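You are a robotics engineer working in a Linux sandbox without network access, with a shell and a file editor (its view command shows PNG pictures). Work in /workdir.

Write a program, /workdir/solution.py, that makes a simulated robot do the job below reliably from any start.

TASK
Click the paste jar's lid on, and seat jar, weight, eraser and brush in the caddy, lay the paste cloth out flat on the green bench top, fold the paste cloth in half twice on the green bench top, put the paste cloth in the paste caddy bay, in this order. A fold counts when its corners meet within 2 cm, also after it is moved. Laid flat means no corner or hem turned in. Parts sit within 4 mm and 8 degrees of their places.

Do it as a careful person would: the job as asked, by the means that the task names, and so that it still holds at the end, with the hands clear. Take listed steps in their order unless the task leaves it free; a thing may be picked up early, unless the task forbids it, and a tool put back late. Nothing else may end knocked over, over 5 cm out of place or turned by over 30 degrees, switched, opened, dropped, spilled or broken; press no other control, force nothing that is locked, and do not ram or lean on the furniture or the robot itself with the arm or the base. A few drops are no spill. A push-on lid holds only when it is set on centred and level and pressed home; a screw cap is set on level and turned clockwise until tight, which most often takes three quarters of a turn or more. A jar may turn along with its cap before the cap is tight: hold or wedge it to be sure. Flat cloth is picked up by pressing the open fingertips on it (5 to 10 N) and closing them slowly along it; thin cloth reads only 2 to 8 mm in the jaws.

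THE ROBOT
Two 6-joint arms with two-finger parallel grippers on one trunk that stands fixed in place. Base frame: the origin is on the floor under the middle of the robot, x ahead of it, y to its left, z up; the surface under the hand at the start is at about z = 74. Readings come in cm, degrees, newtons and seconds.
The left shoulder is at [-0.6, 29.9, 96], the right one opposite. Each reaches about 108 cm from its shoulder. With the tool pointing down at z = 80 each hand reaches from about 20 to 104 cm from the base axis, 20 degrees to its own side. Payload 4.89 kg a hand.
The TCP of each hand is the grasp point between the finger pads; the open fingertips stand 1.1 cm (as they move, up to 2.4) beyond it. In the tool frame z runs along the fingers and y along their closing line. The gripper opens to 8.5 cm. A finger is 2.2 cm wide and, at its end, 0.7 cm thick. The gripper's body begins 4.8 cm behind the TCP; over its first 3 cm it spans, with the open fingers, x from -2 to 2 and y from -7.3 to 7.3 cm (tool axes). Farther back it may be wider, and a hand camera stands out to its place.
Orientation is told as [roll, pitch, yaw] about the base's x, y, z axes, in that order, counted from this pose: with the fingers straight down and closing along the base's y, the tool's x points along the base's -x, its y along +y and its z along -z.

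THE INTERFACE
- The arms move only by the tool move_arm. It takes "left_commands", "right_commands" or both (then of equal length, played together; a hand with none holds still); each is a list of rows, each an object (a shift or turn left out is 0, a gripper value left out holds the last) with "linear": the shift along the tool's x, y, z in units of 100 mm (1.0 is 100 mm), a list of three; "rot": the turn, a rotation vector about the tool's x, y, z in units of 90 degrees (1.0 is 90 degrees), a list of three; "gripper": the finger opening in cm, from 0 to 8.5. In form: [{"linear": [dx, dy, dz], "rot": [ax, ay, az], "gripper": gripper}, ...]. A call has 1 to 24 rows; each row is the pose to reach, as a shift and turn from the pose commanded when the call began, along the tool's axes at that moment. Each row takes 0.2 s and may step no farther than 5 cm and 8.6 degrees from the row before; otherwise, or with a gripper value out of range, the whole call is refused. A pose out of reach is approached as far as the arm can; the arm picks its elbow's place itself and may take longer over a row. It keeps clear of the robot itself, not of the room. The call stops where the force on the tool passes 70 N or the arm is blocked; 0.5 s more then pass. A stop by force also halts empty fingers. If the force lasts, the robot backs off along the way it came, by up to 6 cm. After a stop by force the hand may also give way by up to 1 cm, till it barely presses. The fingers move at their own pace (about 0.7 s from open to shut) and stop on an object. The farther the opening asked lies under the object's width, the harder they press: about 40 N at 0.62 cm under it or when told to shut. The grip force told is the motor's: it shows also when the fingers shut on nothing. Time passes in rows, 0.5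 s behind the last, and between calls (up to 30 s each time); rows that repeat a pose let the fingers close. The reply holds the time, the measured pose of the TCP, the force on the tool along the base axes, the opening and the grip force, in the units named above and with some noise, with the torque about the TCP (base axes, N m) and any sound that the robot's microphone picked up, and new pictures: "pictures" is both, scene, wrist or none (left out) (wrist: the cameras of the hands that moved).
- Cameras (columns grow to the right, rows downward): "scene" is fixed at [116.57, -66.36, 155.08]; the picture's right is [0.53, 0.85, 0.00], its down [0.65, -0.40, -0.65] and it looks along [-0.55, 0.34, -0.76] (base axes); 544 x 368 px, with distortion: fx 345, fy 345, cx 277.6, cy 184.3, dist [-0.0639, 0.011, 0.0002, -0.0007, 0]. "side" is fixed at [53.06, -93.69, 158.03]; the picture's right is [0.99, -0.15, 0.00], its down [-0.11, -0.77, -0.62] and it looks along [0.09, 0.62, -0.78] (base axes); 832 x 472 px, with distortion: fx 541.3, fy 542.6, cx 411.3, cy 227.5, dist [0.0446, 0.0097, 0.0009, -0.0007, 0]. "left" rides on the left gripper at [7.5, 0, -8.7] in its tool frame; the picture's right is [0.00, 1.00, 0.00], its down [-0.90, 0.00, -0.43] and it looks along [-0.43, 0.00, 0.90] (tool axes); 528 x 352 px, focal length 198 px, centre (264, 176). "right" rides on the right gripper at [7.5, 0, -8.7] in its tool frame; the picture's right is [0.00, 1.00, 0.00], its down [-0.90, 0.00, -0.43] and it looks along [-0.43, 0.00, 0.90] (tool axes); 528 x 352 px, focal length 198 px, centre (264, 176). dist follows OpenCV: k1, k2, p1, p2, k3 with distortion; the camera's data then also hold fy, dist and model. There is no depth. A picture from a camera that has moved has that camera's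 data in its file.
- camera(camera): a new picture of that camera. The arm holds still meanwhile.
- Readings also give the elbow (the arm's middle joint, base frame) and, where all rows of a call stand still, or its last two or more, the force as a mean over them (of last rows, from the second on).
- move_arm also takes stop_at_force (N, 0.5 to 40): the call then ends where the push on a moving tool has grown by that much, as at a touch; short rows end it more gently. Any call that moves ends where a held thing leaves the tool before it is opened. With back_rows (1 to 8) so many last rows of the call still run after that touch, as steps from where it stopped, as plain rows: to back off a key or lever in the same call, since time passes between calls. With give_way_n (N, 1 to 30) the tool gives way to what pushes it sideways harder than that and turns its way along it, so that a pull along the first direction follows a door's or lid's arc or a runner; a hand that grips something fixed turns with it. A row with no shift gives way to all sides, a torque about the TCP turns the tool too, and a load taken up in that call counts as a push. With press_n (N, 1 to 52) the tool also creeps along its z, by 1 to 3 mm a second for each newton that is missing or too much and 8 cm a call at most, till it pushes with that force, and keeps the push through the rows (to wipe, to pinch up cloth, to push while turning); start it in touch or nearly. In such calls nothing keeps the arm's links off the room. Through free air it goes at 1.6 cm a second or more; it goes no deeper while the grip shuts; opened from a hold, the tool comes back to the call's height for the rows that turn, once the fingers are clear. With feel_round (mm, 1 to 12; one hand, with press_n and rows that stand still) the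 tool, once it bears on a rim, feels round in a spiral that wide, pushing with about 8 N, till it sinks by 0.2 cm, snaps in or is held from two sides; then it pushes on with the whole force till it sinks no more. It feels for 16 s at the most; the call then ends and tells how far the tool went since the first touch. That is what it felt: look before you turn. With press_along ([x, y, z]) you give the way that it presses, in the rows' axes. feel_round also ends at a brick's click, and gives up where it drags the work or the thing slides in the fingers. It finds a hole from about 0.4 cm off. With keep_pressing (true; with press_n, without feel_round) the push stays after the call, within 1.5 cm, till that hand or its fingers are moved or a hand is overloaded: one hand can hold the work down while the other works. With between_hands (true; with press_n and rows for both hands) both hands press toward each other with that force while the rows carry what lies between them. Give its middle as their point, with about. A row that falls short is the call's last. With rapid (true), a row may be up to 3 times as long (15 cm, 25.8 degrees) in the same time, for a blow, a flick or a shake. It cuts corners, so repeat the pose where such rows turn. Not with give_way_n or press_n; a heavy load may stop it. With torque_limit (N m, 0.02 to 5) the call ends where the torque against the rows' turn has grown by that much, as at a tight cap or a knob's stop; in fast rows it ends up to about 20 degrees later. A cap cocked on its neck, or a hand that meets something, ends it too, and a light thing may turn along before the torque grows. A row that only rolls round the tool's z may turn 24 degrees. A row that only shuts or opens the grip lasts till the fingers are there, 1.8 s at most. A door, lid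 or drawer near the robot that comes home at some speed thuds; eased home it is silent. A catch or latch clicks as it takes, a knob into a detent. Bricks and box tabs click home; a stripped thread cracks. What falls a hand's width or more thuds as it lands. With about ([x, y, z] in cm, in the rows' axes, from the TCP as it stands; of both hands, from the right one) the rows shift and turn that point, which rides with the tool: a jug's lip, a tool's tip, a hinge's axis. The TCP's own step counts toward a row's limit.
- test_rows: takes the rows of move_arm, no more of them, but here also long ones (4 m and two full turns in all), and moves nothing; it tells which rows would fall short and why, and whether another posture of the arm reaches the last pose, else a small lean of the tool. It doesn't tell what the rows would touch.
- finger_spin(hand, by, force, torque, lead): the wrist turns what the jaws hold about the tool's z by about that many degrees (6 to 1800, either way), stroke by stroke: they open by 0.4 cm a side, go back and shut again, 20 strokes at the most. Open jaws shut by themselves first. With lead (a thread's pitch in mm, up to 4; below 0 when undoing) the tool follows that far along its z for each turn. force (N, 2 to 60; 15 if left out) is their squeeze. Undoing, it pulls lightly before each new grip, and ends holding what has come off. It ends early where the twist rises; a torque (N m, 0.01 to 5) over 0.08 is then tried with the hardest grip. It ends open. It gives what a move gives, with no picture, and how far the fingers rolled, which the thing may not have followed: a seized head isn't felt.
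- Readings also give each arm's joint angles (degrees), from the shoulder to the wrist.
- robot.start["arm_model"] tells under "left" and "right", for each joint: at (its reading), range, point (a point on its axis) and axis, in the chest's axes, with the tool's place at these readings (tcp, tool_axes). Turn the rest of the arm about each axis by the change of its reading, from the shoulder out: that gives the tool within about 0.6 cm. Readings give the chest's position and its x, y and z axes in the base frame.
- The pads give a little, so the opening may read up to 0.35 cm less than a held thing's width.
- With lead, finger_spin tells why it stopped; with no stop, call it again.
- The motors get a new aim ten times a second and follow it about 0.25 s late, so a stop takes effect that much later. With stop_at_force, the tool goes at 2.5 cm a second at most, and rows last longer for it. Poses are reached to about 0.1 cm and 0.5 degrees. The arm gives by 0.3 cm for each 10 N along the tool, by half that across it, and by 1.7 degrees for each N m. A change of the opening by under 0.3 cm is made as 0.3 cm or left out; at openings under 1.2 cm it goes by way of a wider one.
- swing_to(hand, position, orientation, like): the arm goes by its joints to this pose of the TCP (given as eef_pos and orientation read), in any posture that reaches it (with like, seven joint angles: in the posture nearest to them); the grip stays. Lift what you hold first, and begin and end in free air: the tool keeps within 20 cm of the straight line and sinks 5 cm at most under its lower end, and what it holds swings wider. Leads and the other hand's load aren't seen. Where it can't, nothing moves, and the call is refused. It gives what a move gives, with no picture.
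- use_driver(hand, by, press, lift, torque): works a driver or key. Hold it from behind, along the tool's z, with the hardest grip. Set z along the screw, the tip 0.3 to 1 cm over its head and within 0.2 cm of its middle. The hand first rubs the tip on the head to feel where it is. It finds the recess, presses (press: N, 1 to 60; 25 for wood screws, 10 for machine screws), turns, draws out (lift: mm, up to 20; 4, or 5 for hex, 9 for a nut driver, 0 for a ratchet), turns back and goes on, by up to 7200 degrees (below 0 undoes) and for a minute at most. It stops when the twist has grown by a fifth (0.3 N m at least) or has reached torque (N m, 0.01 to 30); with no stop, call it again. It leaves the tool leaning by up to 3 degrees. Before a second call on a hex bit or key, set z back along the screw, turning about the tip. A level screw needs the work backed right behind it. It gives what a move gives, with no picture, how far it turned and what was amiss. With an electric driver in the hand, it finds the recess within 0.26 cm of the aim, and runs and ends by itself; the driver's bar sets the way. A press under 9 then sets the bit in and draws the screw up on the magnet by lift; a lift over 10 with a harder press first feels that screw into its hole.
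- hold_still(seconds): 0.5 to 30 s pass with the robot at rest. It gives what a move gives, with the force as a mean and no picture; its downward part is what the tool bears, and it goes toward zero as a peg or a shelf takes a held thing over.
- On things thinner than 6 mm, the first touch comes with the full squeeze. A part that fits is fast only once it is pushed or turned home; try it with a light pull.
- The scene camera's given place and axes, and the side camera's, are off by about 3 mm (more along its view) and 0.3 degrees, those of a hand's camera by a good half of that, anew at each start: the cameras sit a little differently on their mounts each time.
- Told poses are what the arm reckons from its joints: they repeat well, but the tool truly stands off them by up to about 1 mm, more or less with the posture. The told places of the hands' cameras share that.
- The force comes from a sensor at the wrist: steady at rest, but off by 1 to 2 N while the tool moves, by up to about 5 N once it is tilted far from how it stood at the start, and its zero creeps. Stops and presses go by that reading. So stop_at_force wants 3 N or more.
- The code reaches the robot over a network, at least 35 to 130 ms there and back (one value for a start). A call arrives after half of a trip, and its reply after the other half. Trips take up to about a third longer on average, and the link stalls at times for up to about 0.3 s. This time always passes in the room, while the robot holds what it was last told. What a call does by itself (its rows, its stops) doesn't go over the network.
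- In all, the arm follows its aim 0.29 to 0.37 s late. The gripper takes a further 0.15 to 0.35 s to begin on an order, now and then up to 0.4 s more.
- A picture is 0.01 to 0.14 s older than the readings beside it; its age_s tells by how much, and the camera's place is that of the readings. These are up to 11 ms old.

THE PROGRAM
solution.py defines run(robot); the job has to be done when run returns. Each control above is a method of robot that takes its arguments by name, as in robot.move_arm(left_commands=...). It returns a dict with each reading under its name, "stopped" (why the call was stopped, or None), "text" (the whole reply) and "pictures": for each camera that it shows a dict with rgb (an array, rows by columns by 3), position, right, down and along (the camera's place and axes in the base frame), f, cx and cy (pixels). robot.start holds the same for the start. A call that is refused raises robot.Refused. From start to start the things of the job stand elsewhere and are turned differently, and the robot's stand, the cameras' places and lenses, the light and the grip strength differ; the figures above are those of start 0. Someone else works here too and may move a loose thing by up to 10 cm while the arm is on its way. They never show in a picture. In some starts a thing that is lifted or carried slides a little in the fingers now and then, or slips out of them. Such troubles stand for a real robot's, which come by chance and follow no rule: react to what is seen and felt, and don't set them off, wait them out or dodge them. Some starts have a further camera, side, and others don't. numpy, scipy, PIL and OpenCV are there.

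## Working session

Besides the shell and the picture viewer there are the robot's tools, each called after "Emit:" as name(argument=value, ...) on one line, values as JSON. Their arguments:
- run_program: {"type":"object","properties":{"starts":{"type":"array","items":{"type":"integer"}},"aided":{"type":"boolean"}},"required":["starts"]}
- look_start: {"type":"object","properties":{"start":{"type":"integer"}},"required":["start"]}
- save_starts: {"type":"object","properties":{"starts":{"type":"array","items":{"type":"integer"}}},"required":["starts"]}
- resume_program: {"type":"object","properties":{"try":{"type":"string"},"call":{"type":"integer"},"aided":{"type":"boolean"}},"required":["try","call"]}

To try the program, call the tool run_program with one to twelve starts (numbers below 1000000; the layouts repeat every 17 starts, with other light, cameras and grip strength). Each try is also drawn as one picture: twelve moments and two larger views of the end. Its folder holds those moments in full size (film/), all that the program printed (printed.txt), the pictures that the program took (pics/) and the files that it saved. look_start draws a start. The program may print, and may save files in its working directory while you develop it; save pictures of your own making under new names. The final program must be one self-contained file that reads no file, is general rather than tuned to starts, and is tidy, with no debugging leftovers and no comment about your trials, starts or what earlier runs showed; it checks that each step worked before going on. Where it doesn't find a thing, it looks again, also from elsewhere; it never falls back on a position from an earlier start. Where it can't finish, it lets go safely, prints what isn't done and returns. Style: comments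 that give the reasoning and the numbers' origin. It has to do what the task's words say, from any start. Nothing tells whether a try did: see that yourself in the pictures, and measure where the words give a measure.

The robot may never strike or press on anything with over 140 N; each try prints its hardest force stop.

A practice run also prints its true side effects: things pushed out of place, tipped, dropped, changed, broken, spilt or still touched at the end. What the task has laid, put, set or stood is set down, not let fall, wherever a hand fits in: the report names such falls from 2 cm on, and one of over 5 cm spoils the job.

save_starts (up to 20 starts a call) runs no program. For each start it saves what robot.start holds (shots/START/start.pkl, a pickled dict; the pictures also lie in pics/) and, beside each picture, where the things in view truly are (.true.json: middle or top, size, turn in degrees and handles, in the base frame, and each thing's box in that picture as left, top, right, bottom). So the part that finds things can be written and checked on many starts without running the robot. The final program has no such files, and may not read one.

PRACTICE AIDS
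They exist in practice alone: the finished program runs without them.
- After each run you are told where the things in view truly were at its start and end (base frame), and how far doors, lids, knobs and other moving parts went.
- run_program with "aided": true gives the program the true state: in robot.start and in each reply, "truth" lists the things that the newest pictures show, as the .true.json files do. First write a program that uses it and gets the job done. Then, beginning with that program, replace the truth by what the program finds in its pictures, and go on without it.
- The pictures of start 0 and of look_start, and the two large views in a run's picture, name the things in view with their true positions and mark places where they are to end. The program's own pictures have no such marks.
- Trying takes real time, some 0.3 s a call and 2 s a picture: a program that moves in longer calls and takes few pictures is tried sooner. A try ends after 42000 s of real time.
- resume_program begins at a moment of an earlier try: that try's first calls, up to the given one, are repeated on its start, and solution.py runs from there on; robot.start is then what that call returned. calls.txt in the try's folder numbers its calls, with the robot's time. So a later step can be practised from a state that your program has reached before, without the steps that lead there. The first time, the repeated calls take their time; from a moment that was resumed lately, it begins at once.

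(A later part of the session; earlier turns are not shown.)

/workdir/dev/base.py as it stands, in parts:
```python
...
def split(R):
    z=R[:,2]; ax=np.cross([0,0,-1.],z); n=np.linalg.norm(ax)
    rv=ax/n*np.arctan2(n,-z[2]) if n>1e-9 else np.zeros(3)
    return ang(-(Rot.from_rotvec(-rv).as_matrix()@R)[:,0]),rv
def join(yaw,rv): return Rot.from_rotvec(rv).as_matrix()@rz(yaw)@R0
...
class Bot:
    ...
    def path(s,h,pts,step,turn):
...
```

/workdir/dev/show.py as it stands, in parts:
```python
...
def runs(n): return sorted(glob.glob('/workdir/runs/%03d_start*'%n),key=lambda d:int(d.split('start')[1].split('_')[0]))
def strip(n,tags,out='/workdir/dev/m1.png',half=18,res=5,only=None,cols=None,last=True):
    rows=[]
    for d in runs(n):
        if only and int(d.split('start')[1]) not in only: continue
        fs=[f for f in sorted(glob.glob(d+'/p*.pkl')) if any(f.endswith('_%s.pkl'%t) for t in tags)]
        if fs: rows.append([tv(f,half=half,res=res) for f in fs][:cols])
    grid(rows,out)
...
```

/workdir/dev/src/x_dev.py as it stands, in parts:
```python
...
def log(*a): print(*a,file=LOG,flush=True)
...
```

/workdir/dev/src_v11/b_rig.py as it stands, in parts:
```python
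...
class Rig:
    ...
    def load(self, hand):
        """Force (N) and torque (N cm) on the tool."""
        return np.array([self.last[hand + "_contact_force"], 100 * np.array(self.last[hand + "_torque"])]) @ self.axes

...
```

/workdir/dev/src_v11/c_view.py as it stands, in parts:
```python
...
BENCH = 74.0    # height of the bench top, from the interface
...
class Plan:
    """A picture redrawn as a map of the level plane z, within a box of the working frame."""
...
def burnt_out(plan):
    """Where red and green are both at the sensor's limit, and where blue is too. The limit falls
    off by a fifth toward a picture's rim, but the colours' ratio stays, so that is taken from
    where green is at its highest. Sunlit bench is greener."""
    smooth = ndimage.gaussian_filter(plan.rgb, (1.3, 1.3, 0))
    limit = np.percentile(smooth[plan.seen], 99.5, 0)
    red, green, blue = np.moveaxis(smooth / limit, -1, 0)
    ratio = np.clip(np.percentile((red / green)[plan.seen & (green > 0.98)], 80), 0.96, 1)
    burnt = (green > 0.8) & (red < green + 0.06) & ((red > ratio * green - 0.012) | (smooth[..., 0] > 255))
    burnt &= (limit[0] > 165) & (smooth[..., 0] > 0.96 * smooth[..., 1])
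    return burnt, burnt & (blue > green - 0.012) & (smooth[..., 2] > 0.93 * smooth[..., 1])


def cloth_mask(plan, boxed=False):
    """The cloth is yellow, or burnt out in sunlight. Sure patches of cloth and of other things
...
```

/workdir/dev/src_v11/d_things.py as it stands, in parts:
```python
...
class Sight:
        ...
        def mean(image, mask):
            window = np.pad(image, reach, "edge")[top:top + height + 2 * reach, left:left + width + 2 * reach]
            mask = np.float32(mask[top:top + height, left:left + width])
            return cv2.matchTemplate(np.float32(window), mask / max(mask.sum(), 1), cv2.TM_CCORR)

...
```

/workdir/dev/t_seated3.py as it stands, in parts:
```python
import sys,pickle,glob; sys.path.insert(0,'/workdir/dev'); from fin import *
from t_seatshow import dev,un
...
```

```bash
cd /workdir && cat > dev/t_maskshow.py <<'E'
import sys,pickle,glob; sys.path.insert(0,'/workdir/dev'); from fin import *
T=[]
for f in sys.argv[1:]:
    q=pickle.load(open(f,'rb')); c=q['corners'][:,:2].mean(0)
    plan=Plan(q,(-6,-62),(34,-8),BENCH+0.2); m=cloth_mask(plan); im=np.uint8(plan.rgb.clip(0,255)).copy()
    cv2.drawContours(im,cv2.findContours(np.uint8(m),cv2.RETR_EXTERNAL,cv2.CHAIN_APPROX_NONE)[0],-1,(255,0,0),1)
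    im=cv2.resize(im[::-1,::-1],(324,240)); cv2.putText(im,f.split('/')[-2][-3:]+' '+f.split('/')[-1][:4]+' '+q['hand'][0],(3,14),0,0.5,(255,0,255),1); T.append(im)
T+=[T[0]*0]*(-len(T)%3)
cv2.imwrite('/workdir/dev/m1.png',np.vstack([np.hstack(T[k:k+3]) for k in range(0,len(T),3)])[...,::-1])
E
python3 dev/t_maskshow.py $(ls runs/040_start468/p*_laid.pkl | sed -n '2,40p' | awk 'NR%2==1' | head -12); sed -n '/^class Plan/,/^def tints/p' dev/src/c_view.py; python3 - <<'E'
import cv2,glob,numpy as np
for c in('left','right','scene'):
    fs=sorted(glob.glob('/workdir/runs/040_start468/pics/*_%s.png'%c)); print(c,len(fs),[int(cv2.imread(f).mean()) for f in fs[:6]])
E
```

```text
class Plan:
    """A picture redrawn as a map of the level plane z, within a box of the working frame."""

    def __init__(self, shot, low, high, z=BENCH, scale=5, rows=1000):
        self.low, self.scale = np.array(low, float), scale
        self.x, self.y = np.meshgrid(*[np.arange(a, b, 1 / scale) for a, b in zip(low, high)], indexing="ij")
        pixels = project(shot, np.stack([self.x, self.y, np.full_like(self.x, z)], -1))
        self.seen = np.all((pixels > 1) & (pixels < [shot["rgb"].shape[1] - 1, min(rows, len(shot["rgb"]) - 1)]), -1)
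        self.rgb = sample(shot["rgb"], pixels) + 1

    def outline(self, mask):
        rings = cv2.findContours(mask.astype(np.uint8), cv2.RETR_EXTERNAL, cv2.CHAIN_APPROX_NONE)[0]
        return max(rings, key=cv2.contourArea)[:, 0, ::-1] / self.scale + self.low


def tints(rgb):
left 1 [133]
right 191 [161, 176, 173, 150, 168, 167]
scene 7 [147, 147, 147, 147, 147, 150]
```

View /workdir/dev/m1.png

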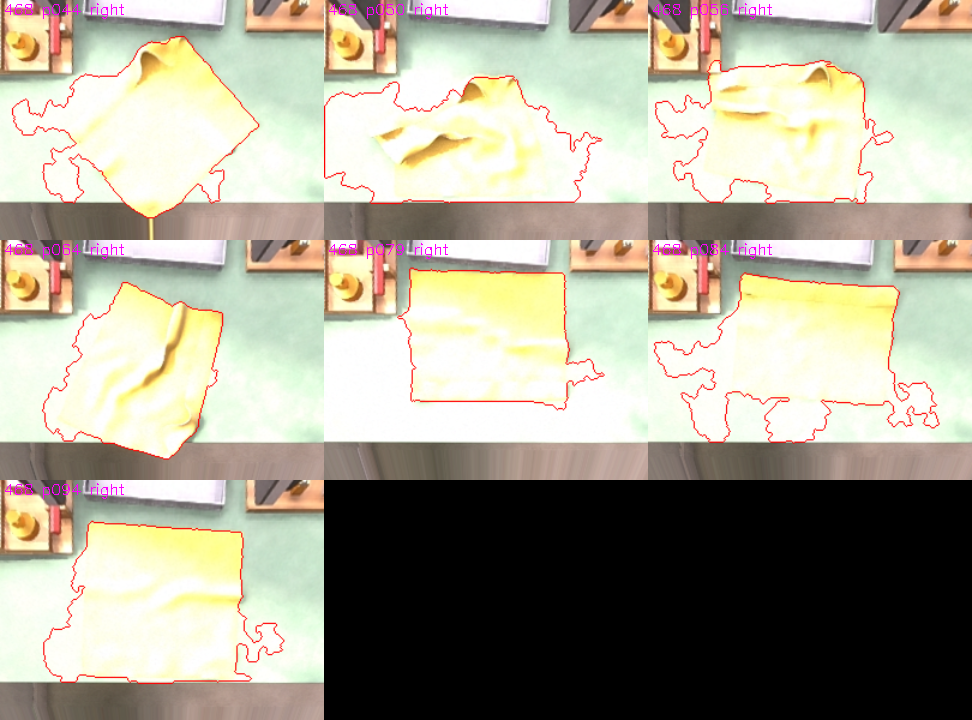

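```bash
cd /workdir && ls runs/040_start468/pics/ | grep -v right | grep png | tr '\n' ' '; python3 - <<'E'
import cv2,glob,numpy as np,pickle
d='/workdir/runs/040_start468/'
g=lambda p:pickle.load(open(glob.glob(d+p)[0],'rb'))['rgb'][...,::-1]
ims=[g('p094_*'),g('p079_*'),cv2.imread(d+'pics/000_left.png'),cv2.imread(d+'pics/000_right.png'),cv2.imread(sorted(glob.glob(d+'pics/*_scene.png'))[-1]),cv2.imread((glob.glob(d+'pics/000_side.png')or glob.glob(d+'pics/000_scene.png'))[0])]
ims=[cv2.resize(i,(528,352)) for i in ims]
cv2.imwrite('/workdir/dev/m1.png',np.vstack([np.hstack(ims[k:k+2]) for k in (0,2,4)]))
E
```

```text
000_left.png 000_scene.png 000_side.png 001_scene.png 002_scene.png 003_scene.png 004_scene.png 689_scene.png 690_scene.png 
```

View /workdir/dev/m1.png

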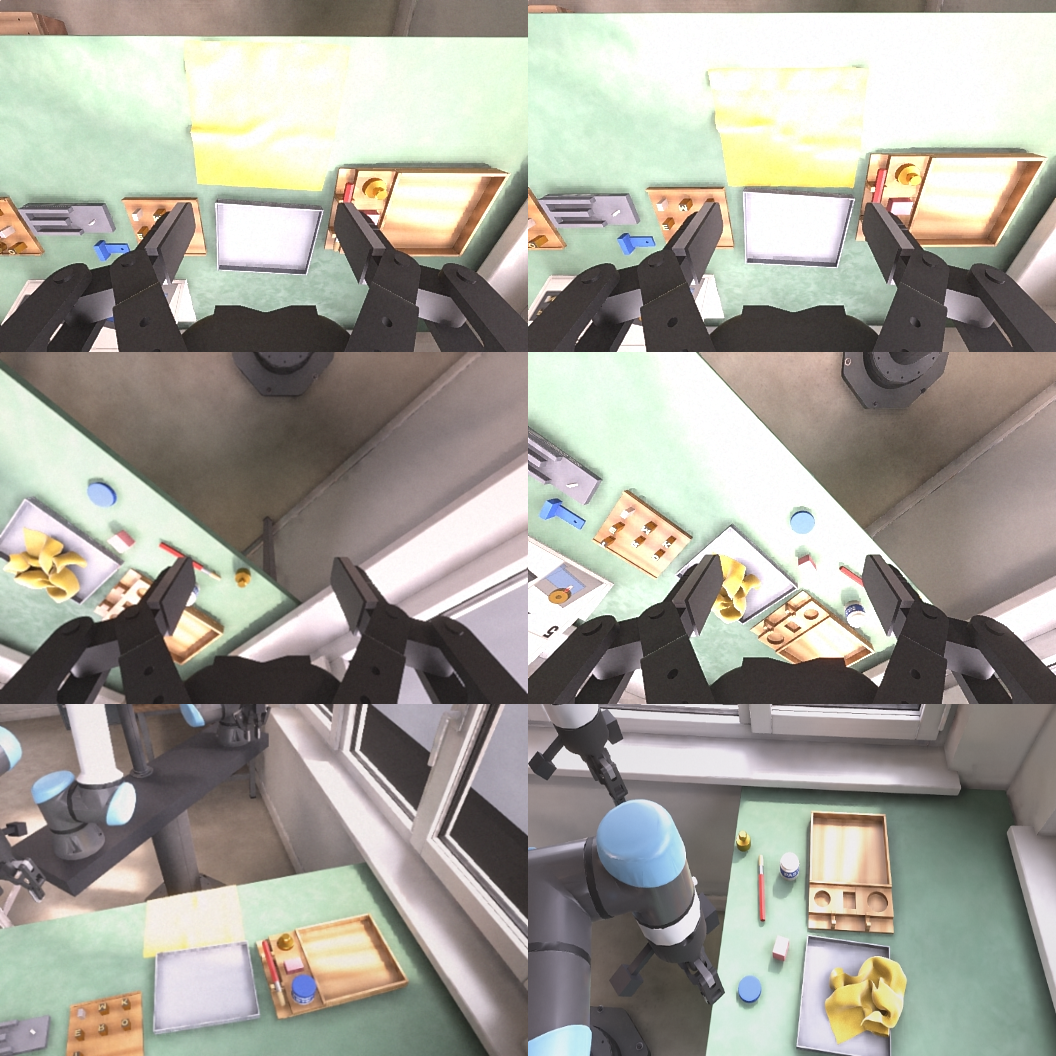

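```bash
cd /workdir && cat > dev/t_rb.py <<'E'
import sys,pickle,glob; sys.path.insert(0,'/workdir/dev'); from fin import *
T=[]
for f in sys.argv[1:]:
    q=pickle.load(open(f,'rb'))
    plan=Plan(q,(-6,-62),(34,-8),BENCH+0.2); s=ndimage.gaussian_filter(plan.rgb,(1.3,1.3,0)); b,w=burnt_out(plan)
    d=np.uint8(np.clip(100+12*(s[...,0]-s[...,2]),0,255)); k=np.uint8(np.dstack([b*255,w*255,(b&~w)*0]))
    print(f[-14:],np.percentile(s[plan.seen],99.5,0).round(),[s[x,y].round().tolist() for x,y in ((45,20),(45,60),(45,200),(45,240),(70,140))])
    T.append(np.hstack([cv2.resize(i[::-1,::-1].copy(),(324,240)) for i in (np.uint8(plan.rgb.clip(0,255)),np.dstack([d]*3),k)]))
cv2.imwrite('/workdir/dev/m1.png',np.vstack(T)[...,::-1])
E
python3 dev/t_rb.py runs/040_start468/p0{44,50,84,94}_laid.pkl; ls -d runs/025*
```

```text
/p044_laid.pkl [256. 256. 256.] [[236.0, 255.0, 231.0], [246.0, 255.0, 241.0], [248.0, 256.0, 243.0], [248.0, 255.0, 240.0], [255.0, 255.0, 243.0]]
/p050_laid.pkl [256. 256. 256.] [[253.0, 255.0, 246.0], [252.0, 255.0, 247.0], [255.0, 255.0, 230.0], [254.0, 255.0, 245.0], [255.0, 255.0, 199.0]]
/p084_laid.pkl [256. 256. 256.] [[234.0, 256.0, 229.0], [247.0, 255.0, 241.0], [248.0, 255.0, 244.0], [247.0, 255.0, 238.0], [255.0, 255.0, 237.0]]
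/p094_laid.pkl [256. 256. 256.] [[243.0, 256.0, 237.0], [247.0, 255.0, 241.0], [255.0, 255.0, 224.0], [245.0, 255.0, 237.0], [255.0, 255.0, 237.0]]
runs/025_start215
runs/025_start304
runs/025_start317
runs/025_start325
```

View /workdir/dev/m1.png

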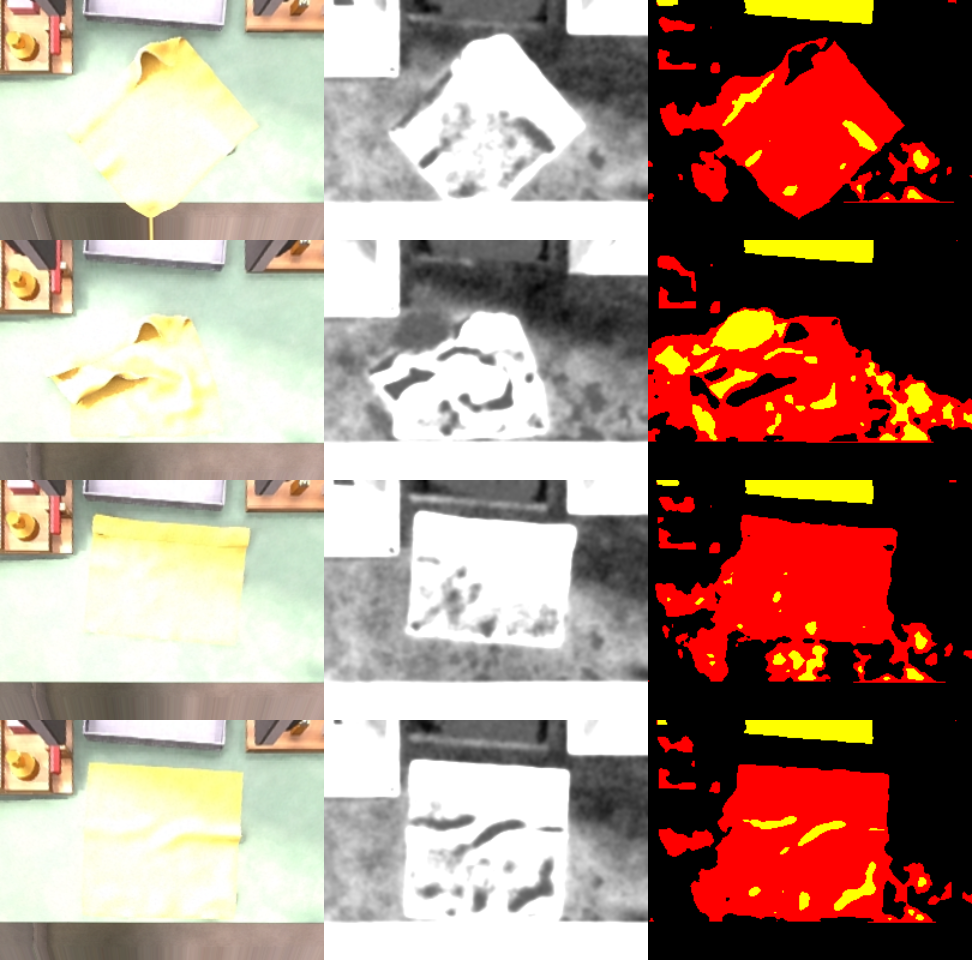

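```bash
cd /workdir && ls runs/025_start304/*.pkl | xargs -n1 basename | tr '\n' ' '; ls runs/025_start317/*.pkl | wc -l; ls runs/0{28,32,33,34,36,40}_start*/p*_{laid,out,fold1,fold2}.pkl | wc -l; cat > dev/t_level.py <<'E'
import sys,pickle,glob; sys.path.insert(0,'/workdir/dev'); from fin import *
for d in sorted(glob.glob('/workdir/runs/0[234]*_start*')):
    fs=sorted(glob.glob(d+'/p*_laid.pkl'))
    if len(fs)<2 or d[14:17]<'028': continue
    q=pickle.load(open(fs[-1],'rb')); plan=Plan(q,(1,-62),(28,-20),BENCH+0.2); b,w=burnt_out(plan)
    g=(plan.rgb[...,1]>plan.rgb[...,0]*1.05)
    if b.mean()>0.1: print(d[14:],'burnt %.2f white %.2f'%(b.mean(),w.mean()),'bench G90 %d'%np.percentile(plan.rgb[...,1][g],90),'R/B %.3f'%np.median(plan.rgb[...,0][g]/plan.rgb[...,2][g]))
E
python3 dev/t_level.py
```

```text
p001_v.pkl p002_v.pkl p003_x00.pkl p004_x01.pkl p005_x02.pkl p006_x03.pkl p007_x04.pkl p008_x05.pkl p009_x06.pkl p010_x07.pkl p011_x08.pkl p012_x09.pkl p013_x10.pkl p014_x11.pkl p015_x12.pkl p016_x13.pkl p017_end.pkl 17
1585
028_start400 burnt 0.29 white 0.00 bench G90 172 R/B 1.128
028_start401 burnt 0.39 white 0.00 bench G90 206 R/B 1.039
028_start402 burnt 0.11 white 0.11 bench G90 184 R/B 1.040
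028_start403 burnt 0.41 white 0.00 bench G90 233 R/B 0.963
028_start404 burnt 0.55 white 0.00 bench G90 186 R/B 0.818
028_start405 burnt 0.55 white 0.00 bench G90 189 R/B 0.931
028_start406 burnt 0.55 white 0.00 bench G90 236 R/B 0.890
028_start407 burnt 0.54 white 0.00 bench G90 189 R/B 0.923
028_start409 burnt 0.54 white 0.00 bench G90 223 R/B 1.078
028_start410 burnt 0.54 white 0.00 bench G90 216 R/B 1.058
032_start420 burnt 0.39 white 0.00 bench G90 223 R/B 0.837
032_start421 burnt 0.48 white 0.00 bench G90 184 R/B 1.003
032_start422 burnt 0.19 white 0.00 bench G90 191 R/B 1.028
032_start423 burnt 0.55 white 0.00 bench G90 171 R/B 0.908
032_start424 burnt 0.55 white 0.00 bench G90 164 R/B 0.883
032_start425 burnt 0.41 white 0.00 bench G90 208 R/B 1.072
032_start426 burnt 0.20 white 0.00 bench G90 182 R/B 1.030
032_start427 burnt 0.56 white 0.00 bench G90 190 R/B 0.908
032_start428 burnt 0.43 white 0.00 bench G90 220 R/B 1.067
032_start429 burnt 0.55 white 0.01 bench G90 230 R/B 0.910
032_start430 burnt 0.55 white 0.00 bench G90 193 R/B 0.994
032_start431 burnt 0.53 white 0.00 bench G90 216 R/B 1.145
033_start432 burnt 0.56 white 0.00 bench G90 197 R/B 0.811
033_start433 burnt 0.55 white 0.00 bench G90 207 R/B 0.988
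033_start434 burnt 0.28 white 0.00 bench G90 217 R/B 0.954
033_start435 burnt 0.54 white 0.00 bench G90 178 R/B 1.021
033_start436 burnt 0.55 white 0.00 bench G90 217 R/B 0.963
033_start437 burnt 0.55 white 0.00 bench G90 189 R/B 0.849
033_start438 burnt 0.32 white 0.00 bench G90 190 R/B 1.012
033_start441 burnt 0.54 white 0.00 bench G90 192 R/B 0.962
033_start442 burnt 0.54 white 0.00 bench G90 183 R/B 0.888
033_start443 burnt 0.51 white 0.00 bench G90 153 R/B 1.058
034_start444 burnt 0.55 white 0.00 bench G90 248 R/B 0.925
034_start445 burnt 0.55 white 0.00 bench G90 198 R/B 0.924
034_start446 burnt 0.54 white 0.00 bench G90 175 R/B 0.887
034_start447 burnt 0.54 white 0.00 bench G90 203 R/B 0.837
034_start448 burnt 0.55 white 0.00 bench G90 218 R/B 1.012
034_start449 burnt 0.54 white 0.00 bench G90 205 R/B 0.874
034_start450 burnt 0.51 white 0.00 bench G90 191 R/B 0.915
034_start451 burnt 0.21 white 0.00 bench G90 207 R/B 1.072
034_start452 burnt 0.49 white 0.00 bench G90 205 R/B 1.109
034_start453 burnt 0.57 white 0.04 bench G90 247 R/B 1.033
034_start454 burnt 0.55 white 0.00 bench G90 247 R/B 1.013
034_start455 burnt 0.55 white 0.00 bench G90 176 R/B 1.005
036_start456 burnt 0.51 white 0.00 bench G90 203 R/B 0.929
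036_start457 burnt 0.51 white 0.00 bench G90 196 R/B 1.018
036_start458 burnt 0.56 white 0.00 bench G90 191 R/B 0.904
036_start459 burnt 0.46 white 0.00 bench G90 175 R/B 1.008
036_start460 burnt 0.57 white 0.01 bench G90 236 R/B 1.004
036_start461 burnt 0.26 white 0.01 bench G90 223 R/B 0.962
036_start462 burnt 0.55 white 0.00 bench G90 157 R/B 0.900
036_start463 burnt 0.52 white 0.00 bench G90 170 R/B 0.996
036_start464 burnt 0.55 white 0.00 bench G90 235 R/B 0.891
036_start466 burnt 0.56 white 0.00 bench G90 193 R/B 0.961
036_start467 burnt 0.56 white 0.00 bench G90 189 R/B 0.978
040_start468 burnt 0.63 white 0.05 bench G90 255 R/B 0.995
040_start480 burnt 0.57 white 0.00 bench G90 221 R/B 1.058
040_start481 burnt 0.53 white 0.00 bench G90 178 R/B 0.969
040_start482 burnt 0.56 white 0.01 bench G90 225 R/B 0.975
040_start483 burnt 0.55 white 0.00 bench G90 166 R/B 0.904
040_start484 burnt 0.47 white 0.00 bench G90 218 R/B 0.925
040_start485 burnt 0.33 white 0.00 bench G90 169 R/B 0.905
040_start486 burnt 0.52 white 0.00 bench G90 181 R/B 0.996
040_start487 burnt 0.53 white 0.00 bench G90 181 R/B 0.931
040_start488 burnt 0.55 white 0.00 bench G90 255 R/B 0.865
040_start489 burnt 0.37 white 0.00 bench G90 186 R/B 0.989
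040_start490 burnt 0.56 white 0.00 bench G90 227 R/B 0.965
```

```bash
cd /workdir && cat > dev/t_maskbench.py <<'E'
"""cloth_mask of dev/src against src_v11's at normal exposure; pictures brightened to a bench level"""
import sys,pickle,glob,os; sys.path.insert(0,'/workdir/dev'); from fin import *
from multiprocessing import Pool
OLD={}; exec(''.join(open('/workdir/dev/src_v11/%s.py'%f).read() for f in 'a_geom c_view'.split()),OLD)
def haus(a,b):
    if not a.any() or not b.any(): return 0 if a.any()==b.any() else 99
    E=ndimage.distance_transform_edt; return max(E(~a)[b].max(),E(~b)[a].max())/5
LEVELS=(1,250,285,310,335)
def job(f):
    q=pickle.load(open(f,'rb')); c=q['corners'][:,:2].mean(0)
    if c[0]>24 or q['corners'][:,2].min()<60: return None
    mk=lambda:Plan(q,(max(-6,c[0]-24),c[1]-30),c+[20,30],BENCH+0.2)
    plan=mk(); ref=OLD['cloth_mask'](plan); g=(plan.rgb[...,1]>plan.rgb[...,0]*1.05)&plan.seen&(plan.x<28)&(plan.x>1)&(abs(plan.y-c[1])<22); lev=np.percentile(plan.rgb[...,1][g],90); raw=q['rgb']; R=[]
    for L in LEVELS:
        q['rgb']=np.uint8(np.clip(raw*(1. if L==1 else L/lev),0,255)); plan=mk()
        R.append((haus(ref,OLD['cloth_mask'](plan)) if 'old' in sys.argv else 0,haus(ref,cloth_mask(plan))))
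    return f,lev,np.array(R)
if __name__=='__main__':
    fs=[f for r in '028,032,033,034,036,040'.split(',') for t in('laid','out','fold1') for f in sorted(glob.glob('/workdir/runs/%s_start*/p*_%s.pkl'%(r,t))) if '468' not in f][::int(sys.argv[1])]
    with Pool(2) as p: R=[r for r in p.map(job,fs,4) if r]
    H=np.array([r[2] for r in R]); print(len(R),LEVELS)
    for k,n in enumerate(('old','new')): print(n,'>0.5',(H[...,k]>0.5).sum(0),'>1',(H[...,k]>1).sum(0),'>3',(H[...,k]>3).sum(0))
    print([(r[0][14:],round(r[1]),round(r[2][0,1],1)) for r in R if r[2][0,1]>0.3][:8]); pickle.dump(R,open('/tmp/maskbench.pkl','wb'))
E
python3 - <<'E'
import sys; sys.path.insert(0,'dev'); from ed import *
sub('c_view',[('''    return burnt, burnt & (blue > green - 0.012) & (smooth[..., 2] > 0.93 * smooth[..., 1])
''','''    sunlit = plan.seen & (green > 0.98) & (red > 0.9) & (red < 0.96)
    warm = max(0, np.percentile((red - blue)[sunlit], 80)) + 0.012 if sunlit.sum() > 20 * plan.scale ** 2 else 0
    return burnt, burnt & (blue > green - 0.012 - warm) & (smooth[..., 2] > (0.93 - warm) * smooth[..., 1])
''')])
E
time OMP_NUM_THREADS=1 python3 dev/t_maskbench.py 6 old; python3 dev/t_maskshow.py $(ls runs/040_start468/p*_{laid,out}.pkl | sort | sed -n '2,90p' | awk 'NR%5==1' | head -12)
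```

```text
214 (1, 250, 285, 310, 335)
old >0.5 [  0  37 119 183 198] >1 [  0  11  84 120 139] >3 [ 0  3 54 74 79]
new >0.5 [  3  40 110 180 201] >1 [  3  12  62 102 138] >3 [ 2  6 28 57 81]
[('033_start440/p058_laid.pkl', 196, np.float64(3.4)), ('033_start440/p065_out.pkl', 216, np.float64(3.6)), ('033_start442/p061_out.pkl', 203, np.float64(2.5))]
real	0m51.422s
user	1m35.116s
sys	0m3.379s
```

View /workdir/dev/m1.png

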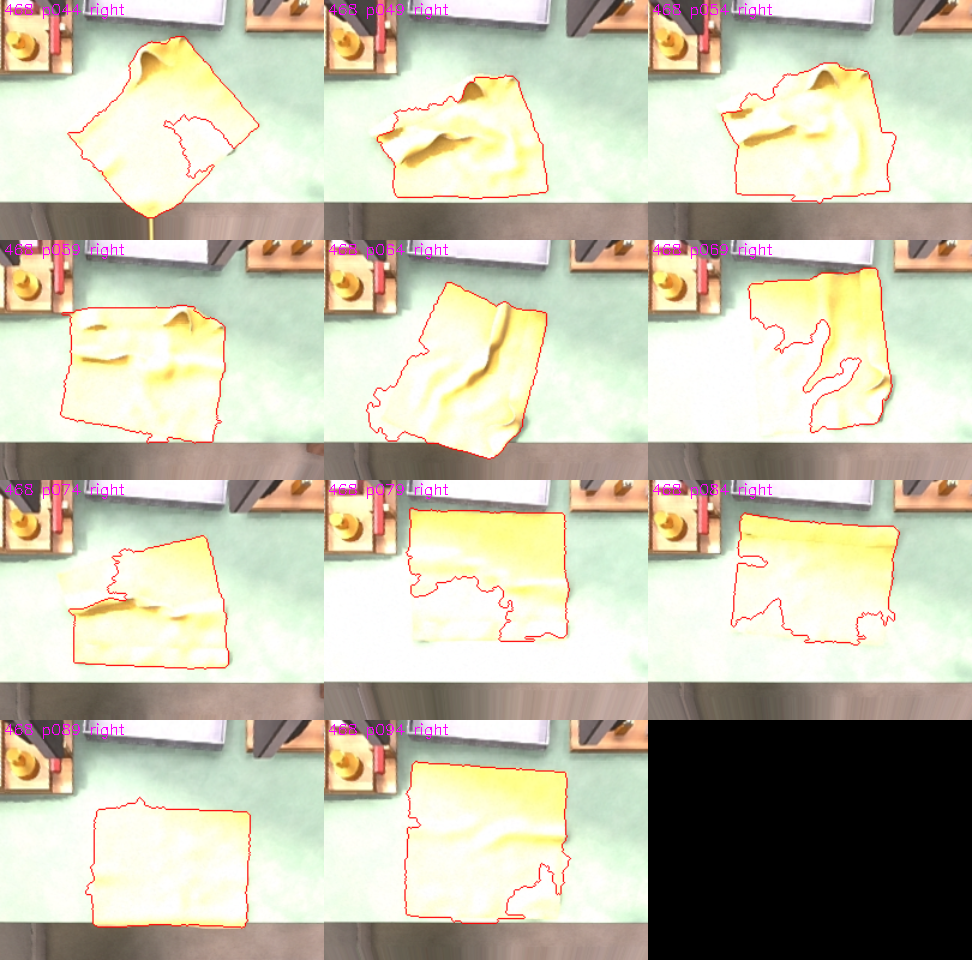

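```bash
cd /workdir && cp dev/src_v11/c_view.py dev/src/c_view.py && cat > dev/t_ae.py <<'E'
import sys,pickle,glob; sys.path.insert(0,'/workdir/dev'); from fin import *
def level(q,spot):
    p=Plan(q,np.array(spot)-2,np.array(spot)+2,BENCH,rows=190)
    return np.median(p.rgb[...,0]) if p.seen.all() else None
for f in sorted(glob.glob('/workdir/runs/040_start468/p*.pkl'))[:46]:
    q=pickle.load(open(f,'rb'))
    if q['hand']: print(f.split('/')[-1][:-4],int(q['rgb'].mean()),[None if (l:=level(q,s)) is None else int(l) for s in((16,-60),(16,8),(4,-45))],end=' ; ')
print()
for d in sorted(glob.glob('/workdir/runs/0[34]*_start*')):
    fs=sorted(glob.glob(d+'/p*_half.pkl'))[:2]
    if len(fs)==2:
        o=[]
        for f in fs:
            q=pickle.load(open(f,'rb')); s=np.float32(q['rgb'][:190]); g=(s[...,1]>1.08*s[...,0])&(s[...,1]>1.03*s[...,2]); o+=[int(np.median(s[...,1][g])) if g.any() else 0,int(q['rgb'].mean())]
        print(d[-3:],o,end=' ')
E
python3 dev/t_ae.py
```

```text
p003_cal 173 [None, None, None] ; p004_cal 150 [None, 207, None] ; p005_cal 166 [None, None, None] ; p006_edge 157 [None, 220, 240] ; p007_edge 171 [215, None, 255] ; p008_seek_jar 156 [None, 211, 228] ; p009_seek_jar 175 [209, 238, 254] ; p010_over_jar 150 [None, None, None] ; p011_seek_lid 161 [None, 219, 236] ; p012_seek_lid 172 [206, 234, 251] ; p013_over_lid 147 [None, None, None] ; p014_close_lid 154 [None, None, None] ; p015_close_jar 154 [None, None, None] ; p016_seek_jar 161 [None, 219, 236] ; p017_seek_jar 174 [209, 236, 252] ; p018_over_jar 160 [None, None, None] ; p019_close_jar 171 [None, None, None] ; p020_caddy_jar 154 [None, None, None] ; p021_set_jar 162 [None, 238, None] ; p022_seek_weight 165 [None, 225, 243] ; p023_seek_weight 178 [214, 242, 255] ; p024_over_weight 140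 [None, None, None] ; p025_close_weight 147 [None, None, None] ; p026_caddy_weight 170 [None, None, None] ; p027_set_weight 162 [None, 223, None] ; p028_seek_eraser 161 [None, 217, 236] ; p029_seek_eraser 174 [205, 232, 249] ; p030_over_eraser 157 [None, None, None] ; p031_close_eraser 171 [None, None, None] ; p032_caddy_eraser 166 [None, None, None] ; p033_set_eraser 162 [None, None, None] ; p034_seek_brush 166 [None, 225, 244] ; p035_seek_brush 174 [205, 233, 249] ; p036_over_brush 158 [None, None, None] ; p037_close_brush 143 [None, None, None] ; p038_caddy_brush 159 [None, None, None] ; p039_set_brush 159 [None, None, None] ; p040_tray 163 [None, None, None] ; p041_tray 156 [None, None, None] ; p042_tray 155 [None, None, None] ; p043_laid 158 [None, None, None] ; p044_laid 177 [205, 228, 250] ; p045_out 165 [192, 217, 235] ; p046_out 162 [190, 216, 231] ; 
420 [166, 148, 186, 152] 421 [178, 153, 139, 126] 422 [152, 142, 154, 129] 423 [140, 125, 136, 129] 424 [151, 142, 118, 121] 425 [168, 128, 177, 128] 426 [140, 125, 129, 128] 427 [163, 133, 184, 151] 428 [200, 160, 156, 136] 429 [209, 167, 152, 145] 430 [153, 137, 141, 128] 431 [177, 135, 198, 136] 432 [100, 146, 130, 144] 433 [185, 161, 160, 132] 434 [170, 153, 177, 157] 435 [146, 134, 136, 129] 436 [199, 171, 162, 145] 437 [178, 157, 150, 140] 438 [220, 175, 164, 136] 441 [134, 129, 144, 143] 442 [237, 170, 127, 110] 443 [127, 118, 133, 130] 444 [220, 165, 175, 160] 445 [164, 135, 148, 127] 446 [181, 158, 138, 126] 447 [133, 124, 163, 130] 448 [188, 148, 147, 134] 449 [172, 150, 155, 137] 450 [174, 139, 177, 142] 451 [149, 119, 155, 134] 452 [165, 139, 152, 129] 453 [183, 148, 228, 174] 454 [193, 159, 147, 144] 455 [127, 125, 121, 123] 456 [153, 140, 163, 135] 458 [152, 136, 157, 151] 459 [165, 137, 130, 115] 460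 [176, 151, 188, 147] 461 [162, 144, 157, 152] 462 [147, 132, 189, 174] 463 [151, 134, 149, 137] 464 [189, 149, 176, 154] 466 [160, 137, 172, 157] 467 [161, 141, 141, 134] 480 [180, 153, 181, 148] 481 [180, 159, 141, 128] 482 [224, 157, 172, 149] 483 [175, 156, 145, 138] 484 [187, 139, 158, 136] 485 [139, 128, 122, 111] 486 [153, 137, 147, 135] 487 [174, 154, 143, 136] 488 [190, 149, 182, 140] 489 [206, 155, 143, 130] 490 [212, 181, 165, 142] 
```

```bash
cd /workdir && cat > dev/t_foldstat.py <<'E'
import glob,re,sys,numpy as np
np.set_printoptions(legacy='1.25',suppress=True,precision=1,linewidth=200); N=np.linalg.norm
def arr(l): return np.array(re.findall(r'-?\d+\.\d+',l[l.rindex('[['):l.rindex(']]')]),float).reshape(4,3)
R=[]
for d in sorted(sum([glob.glob('/workdir/runs/%s_start*'%r) for r in sys.argv[1].split(',')],[])):
    L=open(d+'/log.txt').read().split('\n'); last=lambda p:[l for l in L if l.startswith(p)]
    if not last('BAY'): continue
    f1,f2,bay,down=arr(last('FOLD1')[-1]),arr(last('FOLD2')[-1]),arr(last('BAY')[-1]),arr(last('down')[-1]); o1,o2=arr(last('OVER')[-2]),arr(last('OVER')[-1])
    left=np.argsort(-f1[:,1]); l,r=left[:2],left[2:]; l=l[np.argsort(down[l,2])]; r=r[np.argsort(down[r,2])]
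    k=[l[0],l[1],r[1],r[0]]   # bottom to top in the packet
    mx=lambda C:max(N(a-b) for a in C for b in C)
    row=[*(f1[l[1]]-f1[l[0]])[:2],*(f1[r[1]]-f1[r[0]])[:2],*(f2[k[1]]-f2[k[0]])[:2],*(f2[k[2]]-f2[k[0]])[:2],*(f2[k[3]]-f2[k[0]])[:2],*(bay[k[1]]-bay[k[0]])[:2],*(bay[k[2]]-bay[k[0]])[:2],*(bay[k[3]]-bay[k[0]])[:2],mx(f2),mx(o2),mx(bay)]
    R.append(row); b=last('bite'); a=[x for x in b if x.count('(')==2][-1]
    print(d[-3:],'aim %4s'%a.split(',')[1],'F1',np.array(row[:4]),'F2',np.array(row[4:10]),'BAY',np.array(row[10:16]),np.array(row[16:]))
R=np.array(R); np.set_printoptions(precision=2); print('mean',R.mean(0)); print('sd  ',R.std(0))
E
python3 dev/t_foldstat.py 032,033,034,036,040
```

```text
420 aim  -40 F1 [-0.6  0.3  0.  -0.1] F2 [-0.4  0.4 -1.3  0.7 -0.7  0.8] BAY [ 0.   1.3 -1.   1.3 -0.2  1.3] [1.5 1.4 1.7]
422 aim  -40 F1 [0.1 0.2 0.1 0.1] F2 [ 0.2  0.2 -0.  -0.1 -0.2 -0.1] BAY [ 0.2  0.4  0.2  0.2  0.  -0.2] [0.6 0.7 0.9]
423 aim    0 F1 [-0.2  0.  -0.1  0.1] F2 [-0.2  0.1  0.   0.  -0.2 -0.1] BAY [ 0.2  0.1  0.7  0.1  0.2 -0.1] [0.5 0.6 0.8]
424 aim  -25 F1 [0.3 0.1 0.1 0.3] F2 [ 0.3  0.1  0.2  0.  -0.1  0.3] BAY [0.7 0.2 1.  0.4 0.7 0.3] [0.5 0.6 1.1]
425 aim  -40 F1 [-0.4 -0.4  0.6 -0.5] F2 [-0.5 -0.2 -0.8 -0.5 -1.1 -0.4] BAY [ 0.2 -0.3  0.3 -0.3 -0.1 -0.6] [1.7 1.4 1.1]
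426 aim    0 F1 [-0.1  0.2 -0.6 -0.1] F2 [ 0.   0.2 -0.1  0.3  0.1  0.2] BAY [0.5 0.4 0.7 0.5 0.5 0.4] [0.5 0.8 0.9]
427 aim    0 F1 [ 0.2  0.2 -0.1 -0.2] F2 [ 0.3  0.1  0.4 -0.1  0.2 -0.5] BAY [ 0.   0.1  0.7  0.2  0.4 -0.4] [0.7 0.8 0.8]
428 aim    0 F1 [-0.1  0.  -0.4  0.2] F2 [ 0.   0.1 -0.2  0.1 -0.5  0.1] BAY [ 0.2  0.1  0.4  0.  -0.3 -0.2] [0.6 1.1 0.8]
429 aim  -25 F1 [-0.4  0.5 -0.3  0.1] F2 [-0.1  0.6 -0.7  0.8  0.   1.1] BAY [-0.2  0.5 -0.6  0.6 -0.1  0.8] [1.1 1.  0.9]
430 aim  -40 F1 [-0.1  0.   0.2  0.2] F2 [-0.1  0.1 -0.1 -0.1  0.2  0. ] BAY [0.2 0.2 0.7 0.6 1.1 0.8] [0.5 0.6 1.5]
431 aim  -25 F1 [0.2 0.3 0.2 0.2] F2 [0.4 0.2 0.9 0.9 0.7 1.2] BAY [0.3 0.  0.9 0.5 0.4 0.7] [1.4 1.2 1. ]
432 aim  -15 F1 [0.  0.1 0.1 0.4] F2 [ 0.1  0.1 -0.2 -0.4 -0.3 -0.1] BAY [0.1 0.2 0.8 0.1 0.3 0. ] [0.6 0.6 0.9]
433 aim  -25 F1 [ 0.5  0.2 -0.3  0.1] F2 [ 0.6  0.2  0.1 -0.5  0.1 -0.5] BAY [ 0.5  0.2  0.8 -0.5  0.7 -0.8] [0.9 1.2 1.2]
434 aim  -30 F1 [ 0.1 -0.1 -0.3  0. ] F2 [ 0.  -0.2  0.   0.1  0.   0. ] BAY [ 0.5 -0.2  1.   0.  -0.2 -0.6] [0.5 1.3 1.4]
435 aim  -40 F1 [-0.2  0.2  0.1  0.2] F2 [ 0.2  0.2 -1.1  0.  -1.1  0.3] BAY [ 1.   0.2  0.4 -0.5 -0.1 -0.6] [2.  1.7 1.5]
436 aim    0 F1 [0.  0.1 0.2 0.1] F2 [ 0.2  0.1 -0.7 -0.3 -0.3 -0.2] BAY [ 0.2  0.3 -0.6 -0.3 -0.3 -0.3] [1. 1. 1.]
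437 aim  -40 F1 [-0.2  0.1  0.1  0.2] F2 [-0.1  0.2 -0.6  0.4 -0.1  0.6] BAY [ 0.1  0.2 -0.4  0.2 -0.1  0.4] [0.8 0.9 0.5]
438 aim  -25 F1 [ 0.   0.3 -0.4  0.2] F2 [ 0.2  0.3 -0.8  0.3 -0.2  0.6] BAY [-0.2  0.7 -1.2  0.1 -0.7  0.4] [1.  1.1 1.2]
441 aim  -25 F1 [ 0.2 -0.1 -0.3 -0.2] F2 [ 0.2 -0.1 -1.  -0.3 -0.5 -0.5] BAY [ 0.1  0.  -0.6 -0.4 -0.4 -0.8] [1.2 1.5 1.1]
443 aim    0 F1 [ 0.2  0.4 -0.2  0.3] F2 [ 0.3  0.2 -1.6 -0.9 -0.7 -0.5] BAY [ 1.   0.4 -0.4 -1.4  0.1 -1. ] [2.2 2.3 2.5]
444 aim    0 F1 [ 0.4  0.1 -0.3  0. ] F2 [ 0.3 -0.1  0.   0.   0.6  0. ] BAY [ 0.5  0.1  0.2  0.   0.6 -0.1] [0.9 0.8 0.9]
445 aim    0 F1 [-0.1  0.2  0.   0.1] F2 [0.  0.2 0.1 0.2 0.3 0.3] BAY [ 0.2  0.2  0.2  0.2 -0.1 -0.1] [0.7 0.5 0.6]
447 aim  -40 F1 [-0.3  0.3  0.1 -0.1] F2 [ 0.   0.4 -0.8  0.6 -0.4  0.6] BAY [-0.1  0.3 -0.8  0.1 -0.4  0. ] [1.  1.1 0.8]
448 aim  -25 F1 [ 0.4  0.1 -0.1  0.3] F2 [ 0.4  0.   0.2 -0.2 -0.2 -0.2] BAY [0.7 0.2 1.  0.2 0.3 0. ] [0.8 0.8 1.1]
449 aim  -15 F1 [ 0.2  0.1  0.1 -0.2] F2 [ 0.5  0.1 -0.2 -0.2  0.1 -0.3] BAY [ 0.6  0.2  0.2 -0.2  0.4 -0.4] [0.8 0.8 0.7]
450 aim  -25 F1 [-0.4  0.1  0.2  0.1] F2 [-0.3  0.3 -1.   0.1 -0.3  0.5] BAY [-0.2  0.3 -0.5 -0.1 -0.1  0.2] [1.1 1.  0.5]
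451 aim  -30 F1 [0.2 0.1 0.1 0. ] F2 [0.2 0.  0.2 0.4 0.4 0. ] BAY [0.5 0.3 0.6 0.5 0.6 0. ] [0.6 0.7 0.8]
452 aim    0 F1 [-0.3  0.3 -0.2  0. ] F2 [-0.1  0.4 -0.8  0.3 -0.3  0.4] BAY [-0.2  0.4 -0.7 -0.1 -0.4  0. ] [0.9 1.  0.7]
453 aim    0 F1 [0.6 0.  0.3 0. ] F2 [ 0.5 -0.2 -1.  -0.7 -0.2 -0.7] BAY [ 0.4  0.1 -0.3 -0.8  0.3 -0.8] [1.6 1.6 1.1]
454 aim  -40 F1 [-0.5 -0.1  0.3 -0.1] F2 [-0.5  0.2  0.   0.4  0.1  0.5] BAY [-0.3  0.   0.1  0.3  0.2  0.2] [0.7 0.7 0.6]
455 aim  -25 F1 [ 0.2 -0.3  0.5 -0.2] F2 [ 0.  -0.2 -0.4 -0.5  0.  -0.6] BAY [ 0.2 -0.4  0.4 -0.6  1.  -0.7] [0.9 1.1 1.3]
456 aim  -40 F1 [ 0.1 -0.1  0.3 -0.1] F2 [ 0.1 -0.   0.7  0.1  0.4 -0.1] BAY [0.2 0.  1.2 0.4 0.9 0. ] [1.3 0.7 1.3]
458 aim  -25 F1 [ 0.7  0.3 -0.1  0.4] F2 [0.7 0.  1.  0.  0.7 0. ] BAY [0.6 0.3 1.6 0.5 1.  0.1] [1.  1.2 1.7]
459 aim  -40 F1 [-0.3  0.2  0.   0.1] F2 [-0.1  0.3 -1.   0.1 -0.5  0.4] BAY [ 0.2  0.5 -0.4  0.1  0.1  0.6] [1.  0.9 0.8]
460 aim    0 F1 [ 0.  -0.3  0.3 -0.1] F2 [ 0.  -0.1  0.6 -0.3  0.5 -0.4] BAY [-0.1 -0.2  0.9 -0.2  0.9 -0.5] [0.9 0.8 1.1]
461 aim    0 F1 [ 0.2  0.3 -0.4  0.2] F2 [ 0.3  0.2  0.2 -0.3  0.2 -0.3] BAY [ 0.3  0.2  1.4  0.1  1.  -0.2] [0.6 0.7 1.4]
462 aim    0 F1 [-0.6  0.2  0.1  0. ] F2 [-0.4  0.4 -0.4  0.8  0.1  0.8] BAY [-0.2  0.1 -0.4  0.3 -0.1  0.4] [0.9 1.  0.6]
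463 aim  -25 F1 [0.  0.2 0.1 0.1] F2 [ 0.1  0.2 -0.1  0.8  0.4  0.6] BAY [0.1 0.3 0.2 0.8 0.4 0.6] [0.9 1.  0.8]
464 aim  -40 F1 [ 0.3 -0.3 -0.1 -0.2] F2 [ 0.3 -0.3  0.8 -0.1  0.5 -0.3] BAY [ 0.2 -0.3  0.9 -0.1  0.5 -0.8] [0.9 0.8 1.1]
466 aim  -15 F1 [ 0.1  0.3 -0.3 -0.1] F2 [0.3 0.4 0.1 0.5 0.  0.3] BAY [ 0.3  0.3  0.2  0.3 -0.1 -0.2] [0.6 0.8 0.7]
467 aim  -25 F1 [ 0.  -0.3  0.3 -0.1] F2 [-0.1 -0.2 -0.2  0.1 -0.1  0.1] BAY [ 0.2 -0.1  0.3  0.2  0.7 -0.1] [1.4 0.9 0.9]
480 aim  -25 F1 [-0.1 -0.1  0.1  0.1] F2 [-0.1  0.   0.3 -0.5  0.3 -0.3] BAY [ 0.   0.1  0.6 -0.3  0.5 -0.5] [1.1 0.7 0.9]
481 aim  -40 F1 [-0.1 -0.4  0.1 -0.5] F2 [ 0.  -0.3  0.5 -0.3  0.2 -0.2] BAY [ 0.1 -0.4  1.3  0.   0.6 -0.4] [1.2 0.7 1.4]
482 aim  -25 F1 [0.2 0.4 0.1 0.3] F2 [0.5 0.3 0.5 0.  0.3 0.1] BAY [0.4 0.5 1.5 0.5 0.9 0.2] [0.6 0.9 1.6]
483 aim  -15 F1 [ 0.1  0.6 -0.5  0.2] F2 [0.4 0.5 1.1 0.5 0.9 0.3] BAY [0.2 0.4 1.4 0.7 1.2 0.5] [1.2 1.2 1.6]
484 aim  -25 F1 [-0.2 -0.3  0.  -0.4] F2 [-0.2 -0.2  0.1 -0.8  0.1 -0.7] BAY [ 0.  -0.4  0.9 -0.5  0.7 -0.8] [1.5 0.9 1.1]
485 aim  -30 F1 [0.5 0.2 0.  0.1] F2 [0.5 0.  0.8 0.4 0.7 0.5] BAY [0.7 0.4 1.5 0.9 0.7 0.6] [1.1 1.2 1.8]
486 aim    0 F1 [ 0.   0.1 -0.1 -0.1] F2 [ 0.   0.1  0.4 -0.1  0.4 -0. ] BAY [0.2 0.2 1.3 0.3 0.8 0. ] [0.6 0.7 1.4]
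487 aim    0 F1 [ 0.4  0.  -0.2  0. ] F2 [ 0.3 -0.1  0.3 -0.2  0.1 -0.4] BAY [ 0.4 -0.1  0.8 -0.1  0.3 -0.5] [0.6 1.1 0.9]
488 aim  -40 F1 [0.5 0.2 0.4 0.5] F2 [ 0.6  0.   0.6 -0.3  0.9  0. ] BAY [0.5 0.3 1.  0.3 1.  0.2] [1.  0.8 1.1]
489 aim  -25 F1 [ 0.4 -0.5  1.2 -0.3] F2 [ 0.1 -0.6  1.3  0.2  0.9  0.4] BAY [ 0.5 -0.5  1.9  0.7  1.6  0.7] [1.5 1.6 2. ]
490 aim  -40 F1 [-0.2 -0.2  0.1 -0.2] F2 [-0.2 -0.1  0.4 -0.1  0.1 -0.2] BAY [ 0.  -0.1  1.1  0.1  0.5 -0.3] [0.7 0.8 1.2]
mean [ 0.04  0.08  0.02  0.03  0.11  0.09 -0.06  0.03  0.05  0.07  0.24  0.16  0.45  0.11  0.35 -0.05  0.98  0.99  1.11]
sd   [0.3  0.24 0.3  0.21 0.28 0.23 0.65 0.41 0.45 0.44 0.29 0.31 0.74 0.45 0.49 0.51 0.39 0.33 0.39]
```

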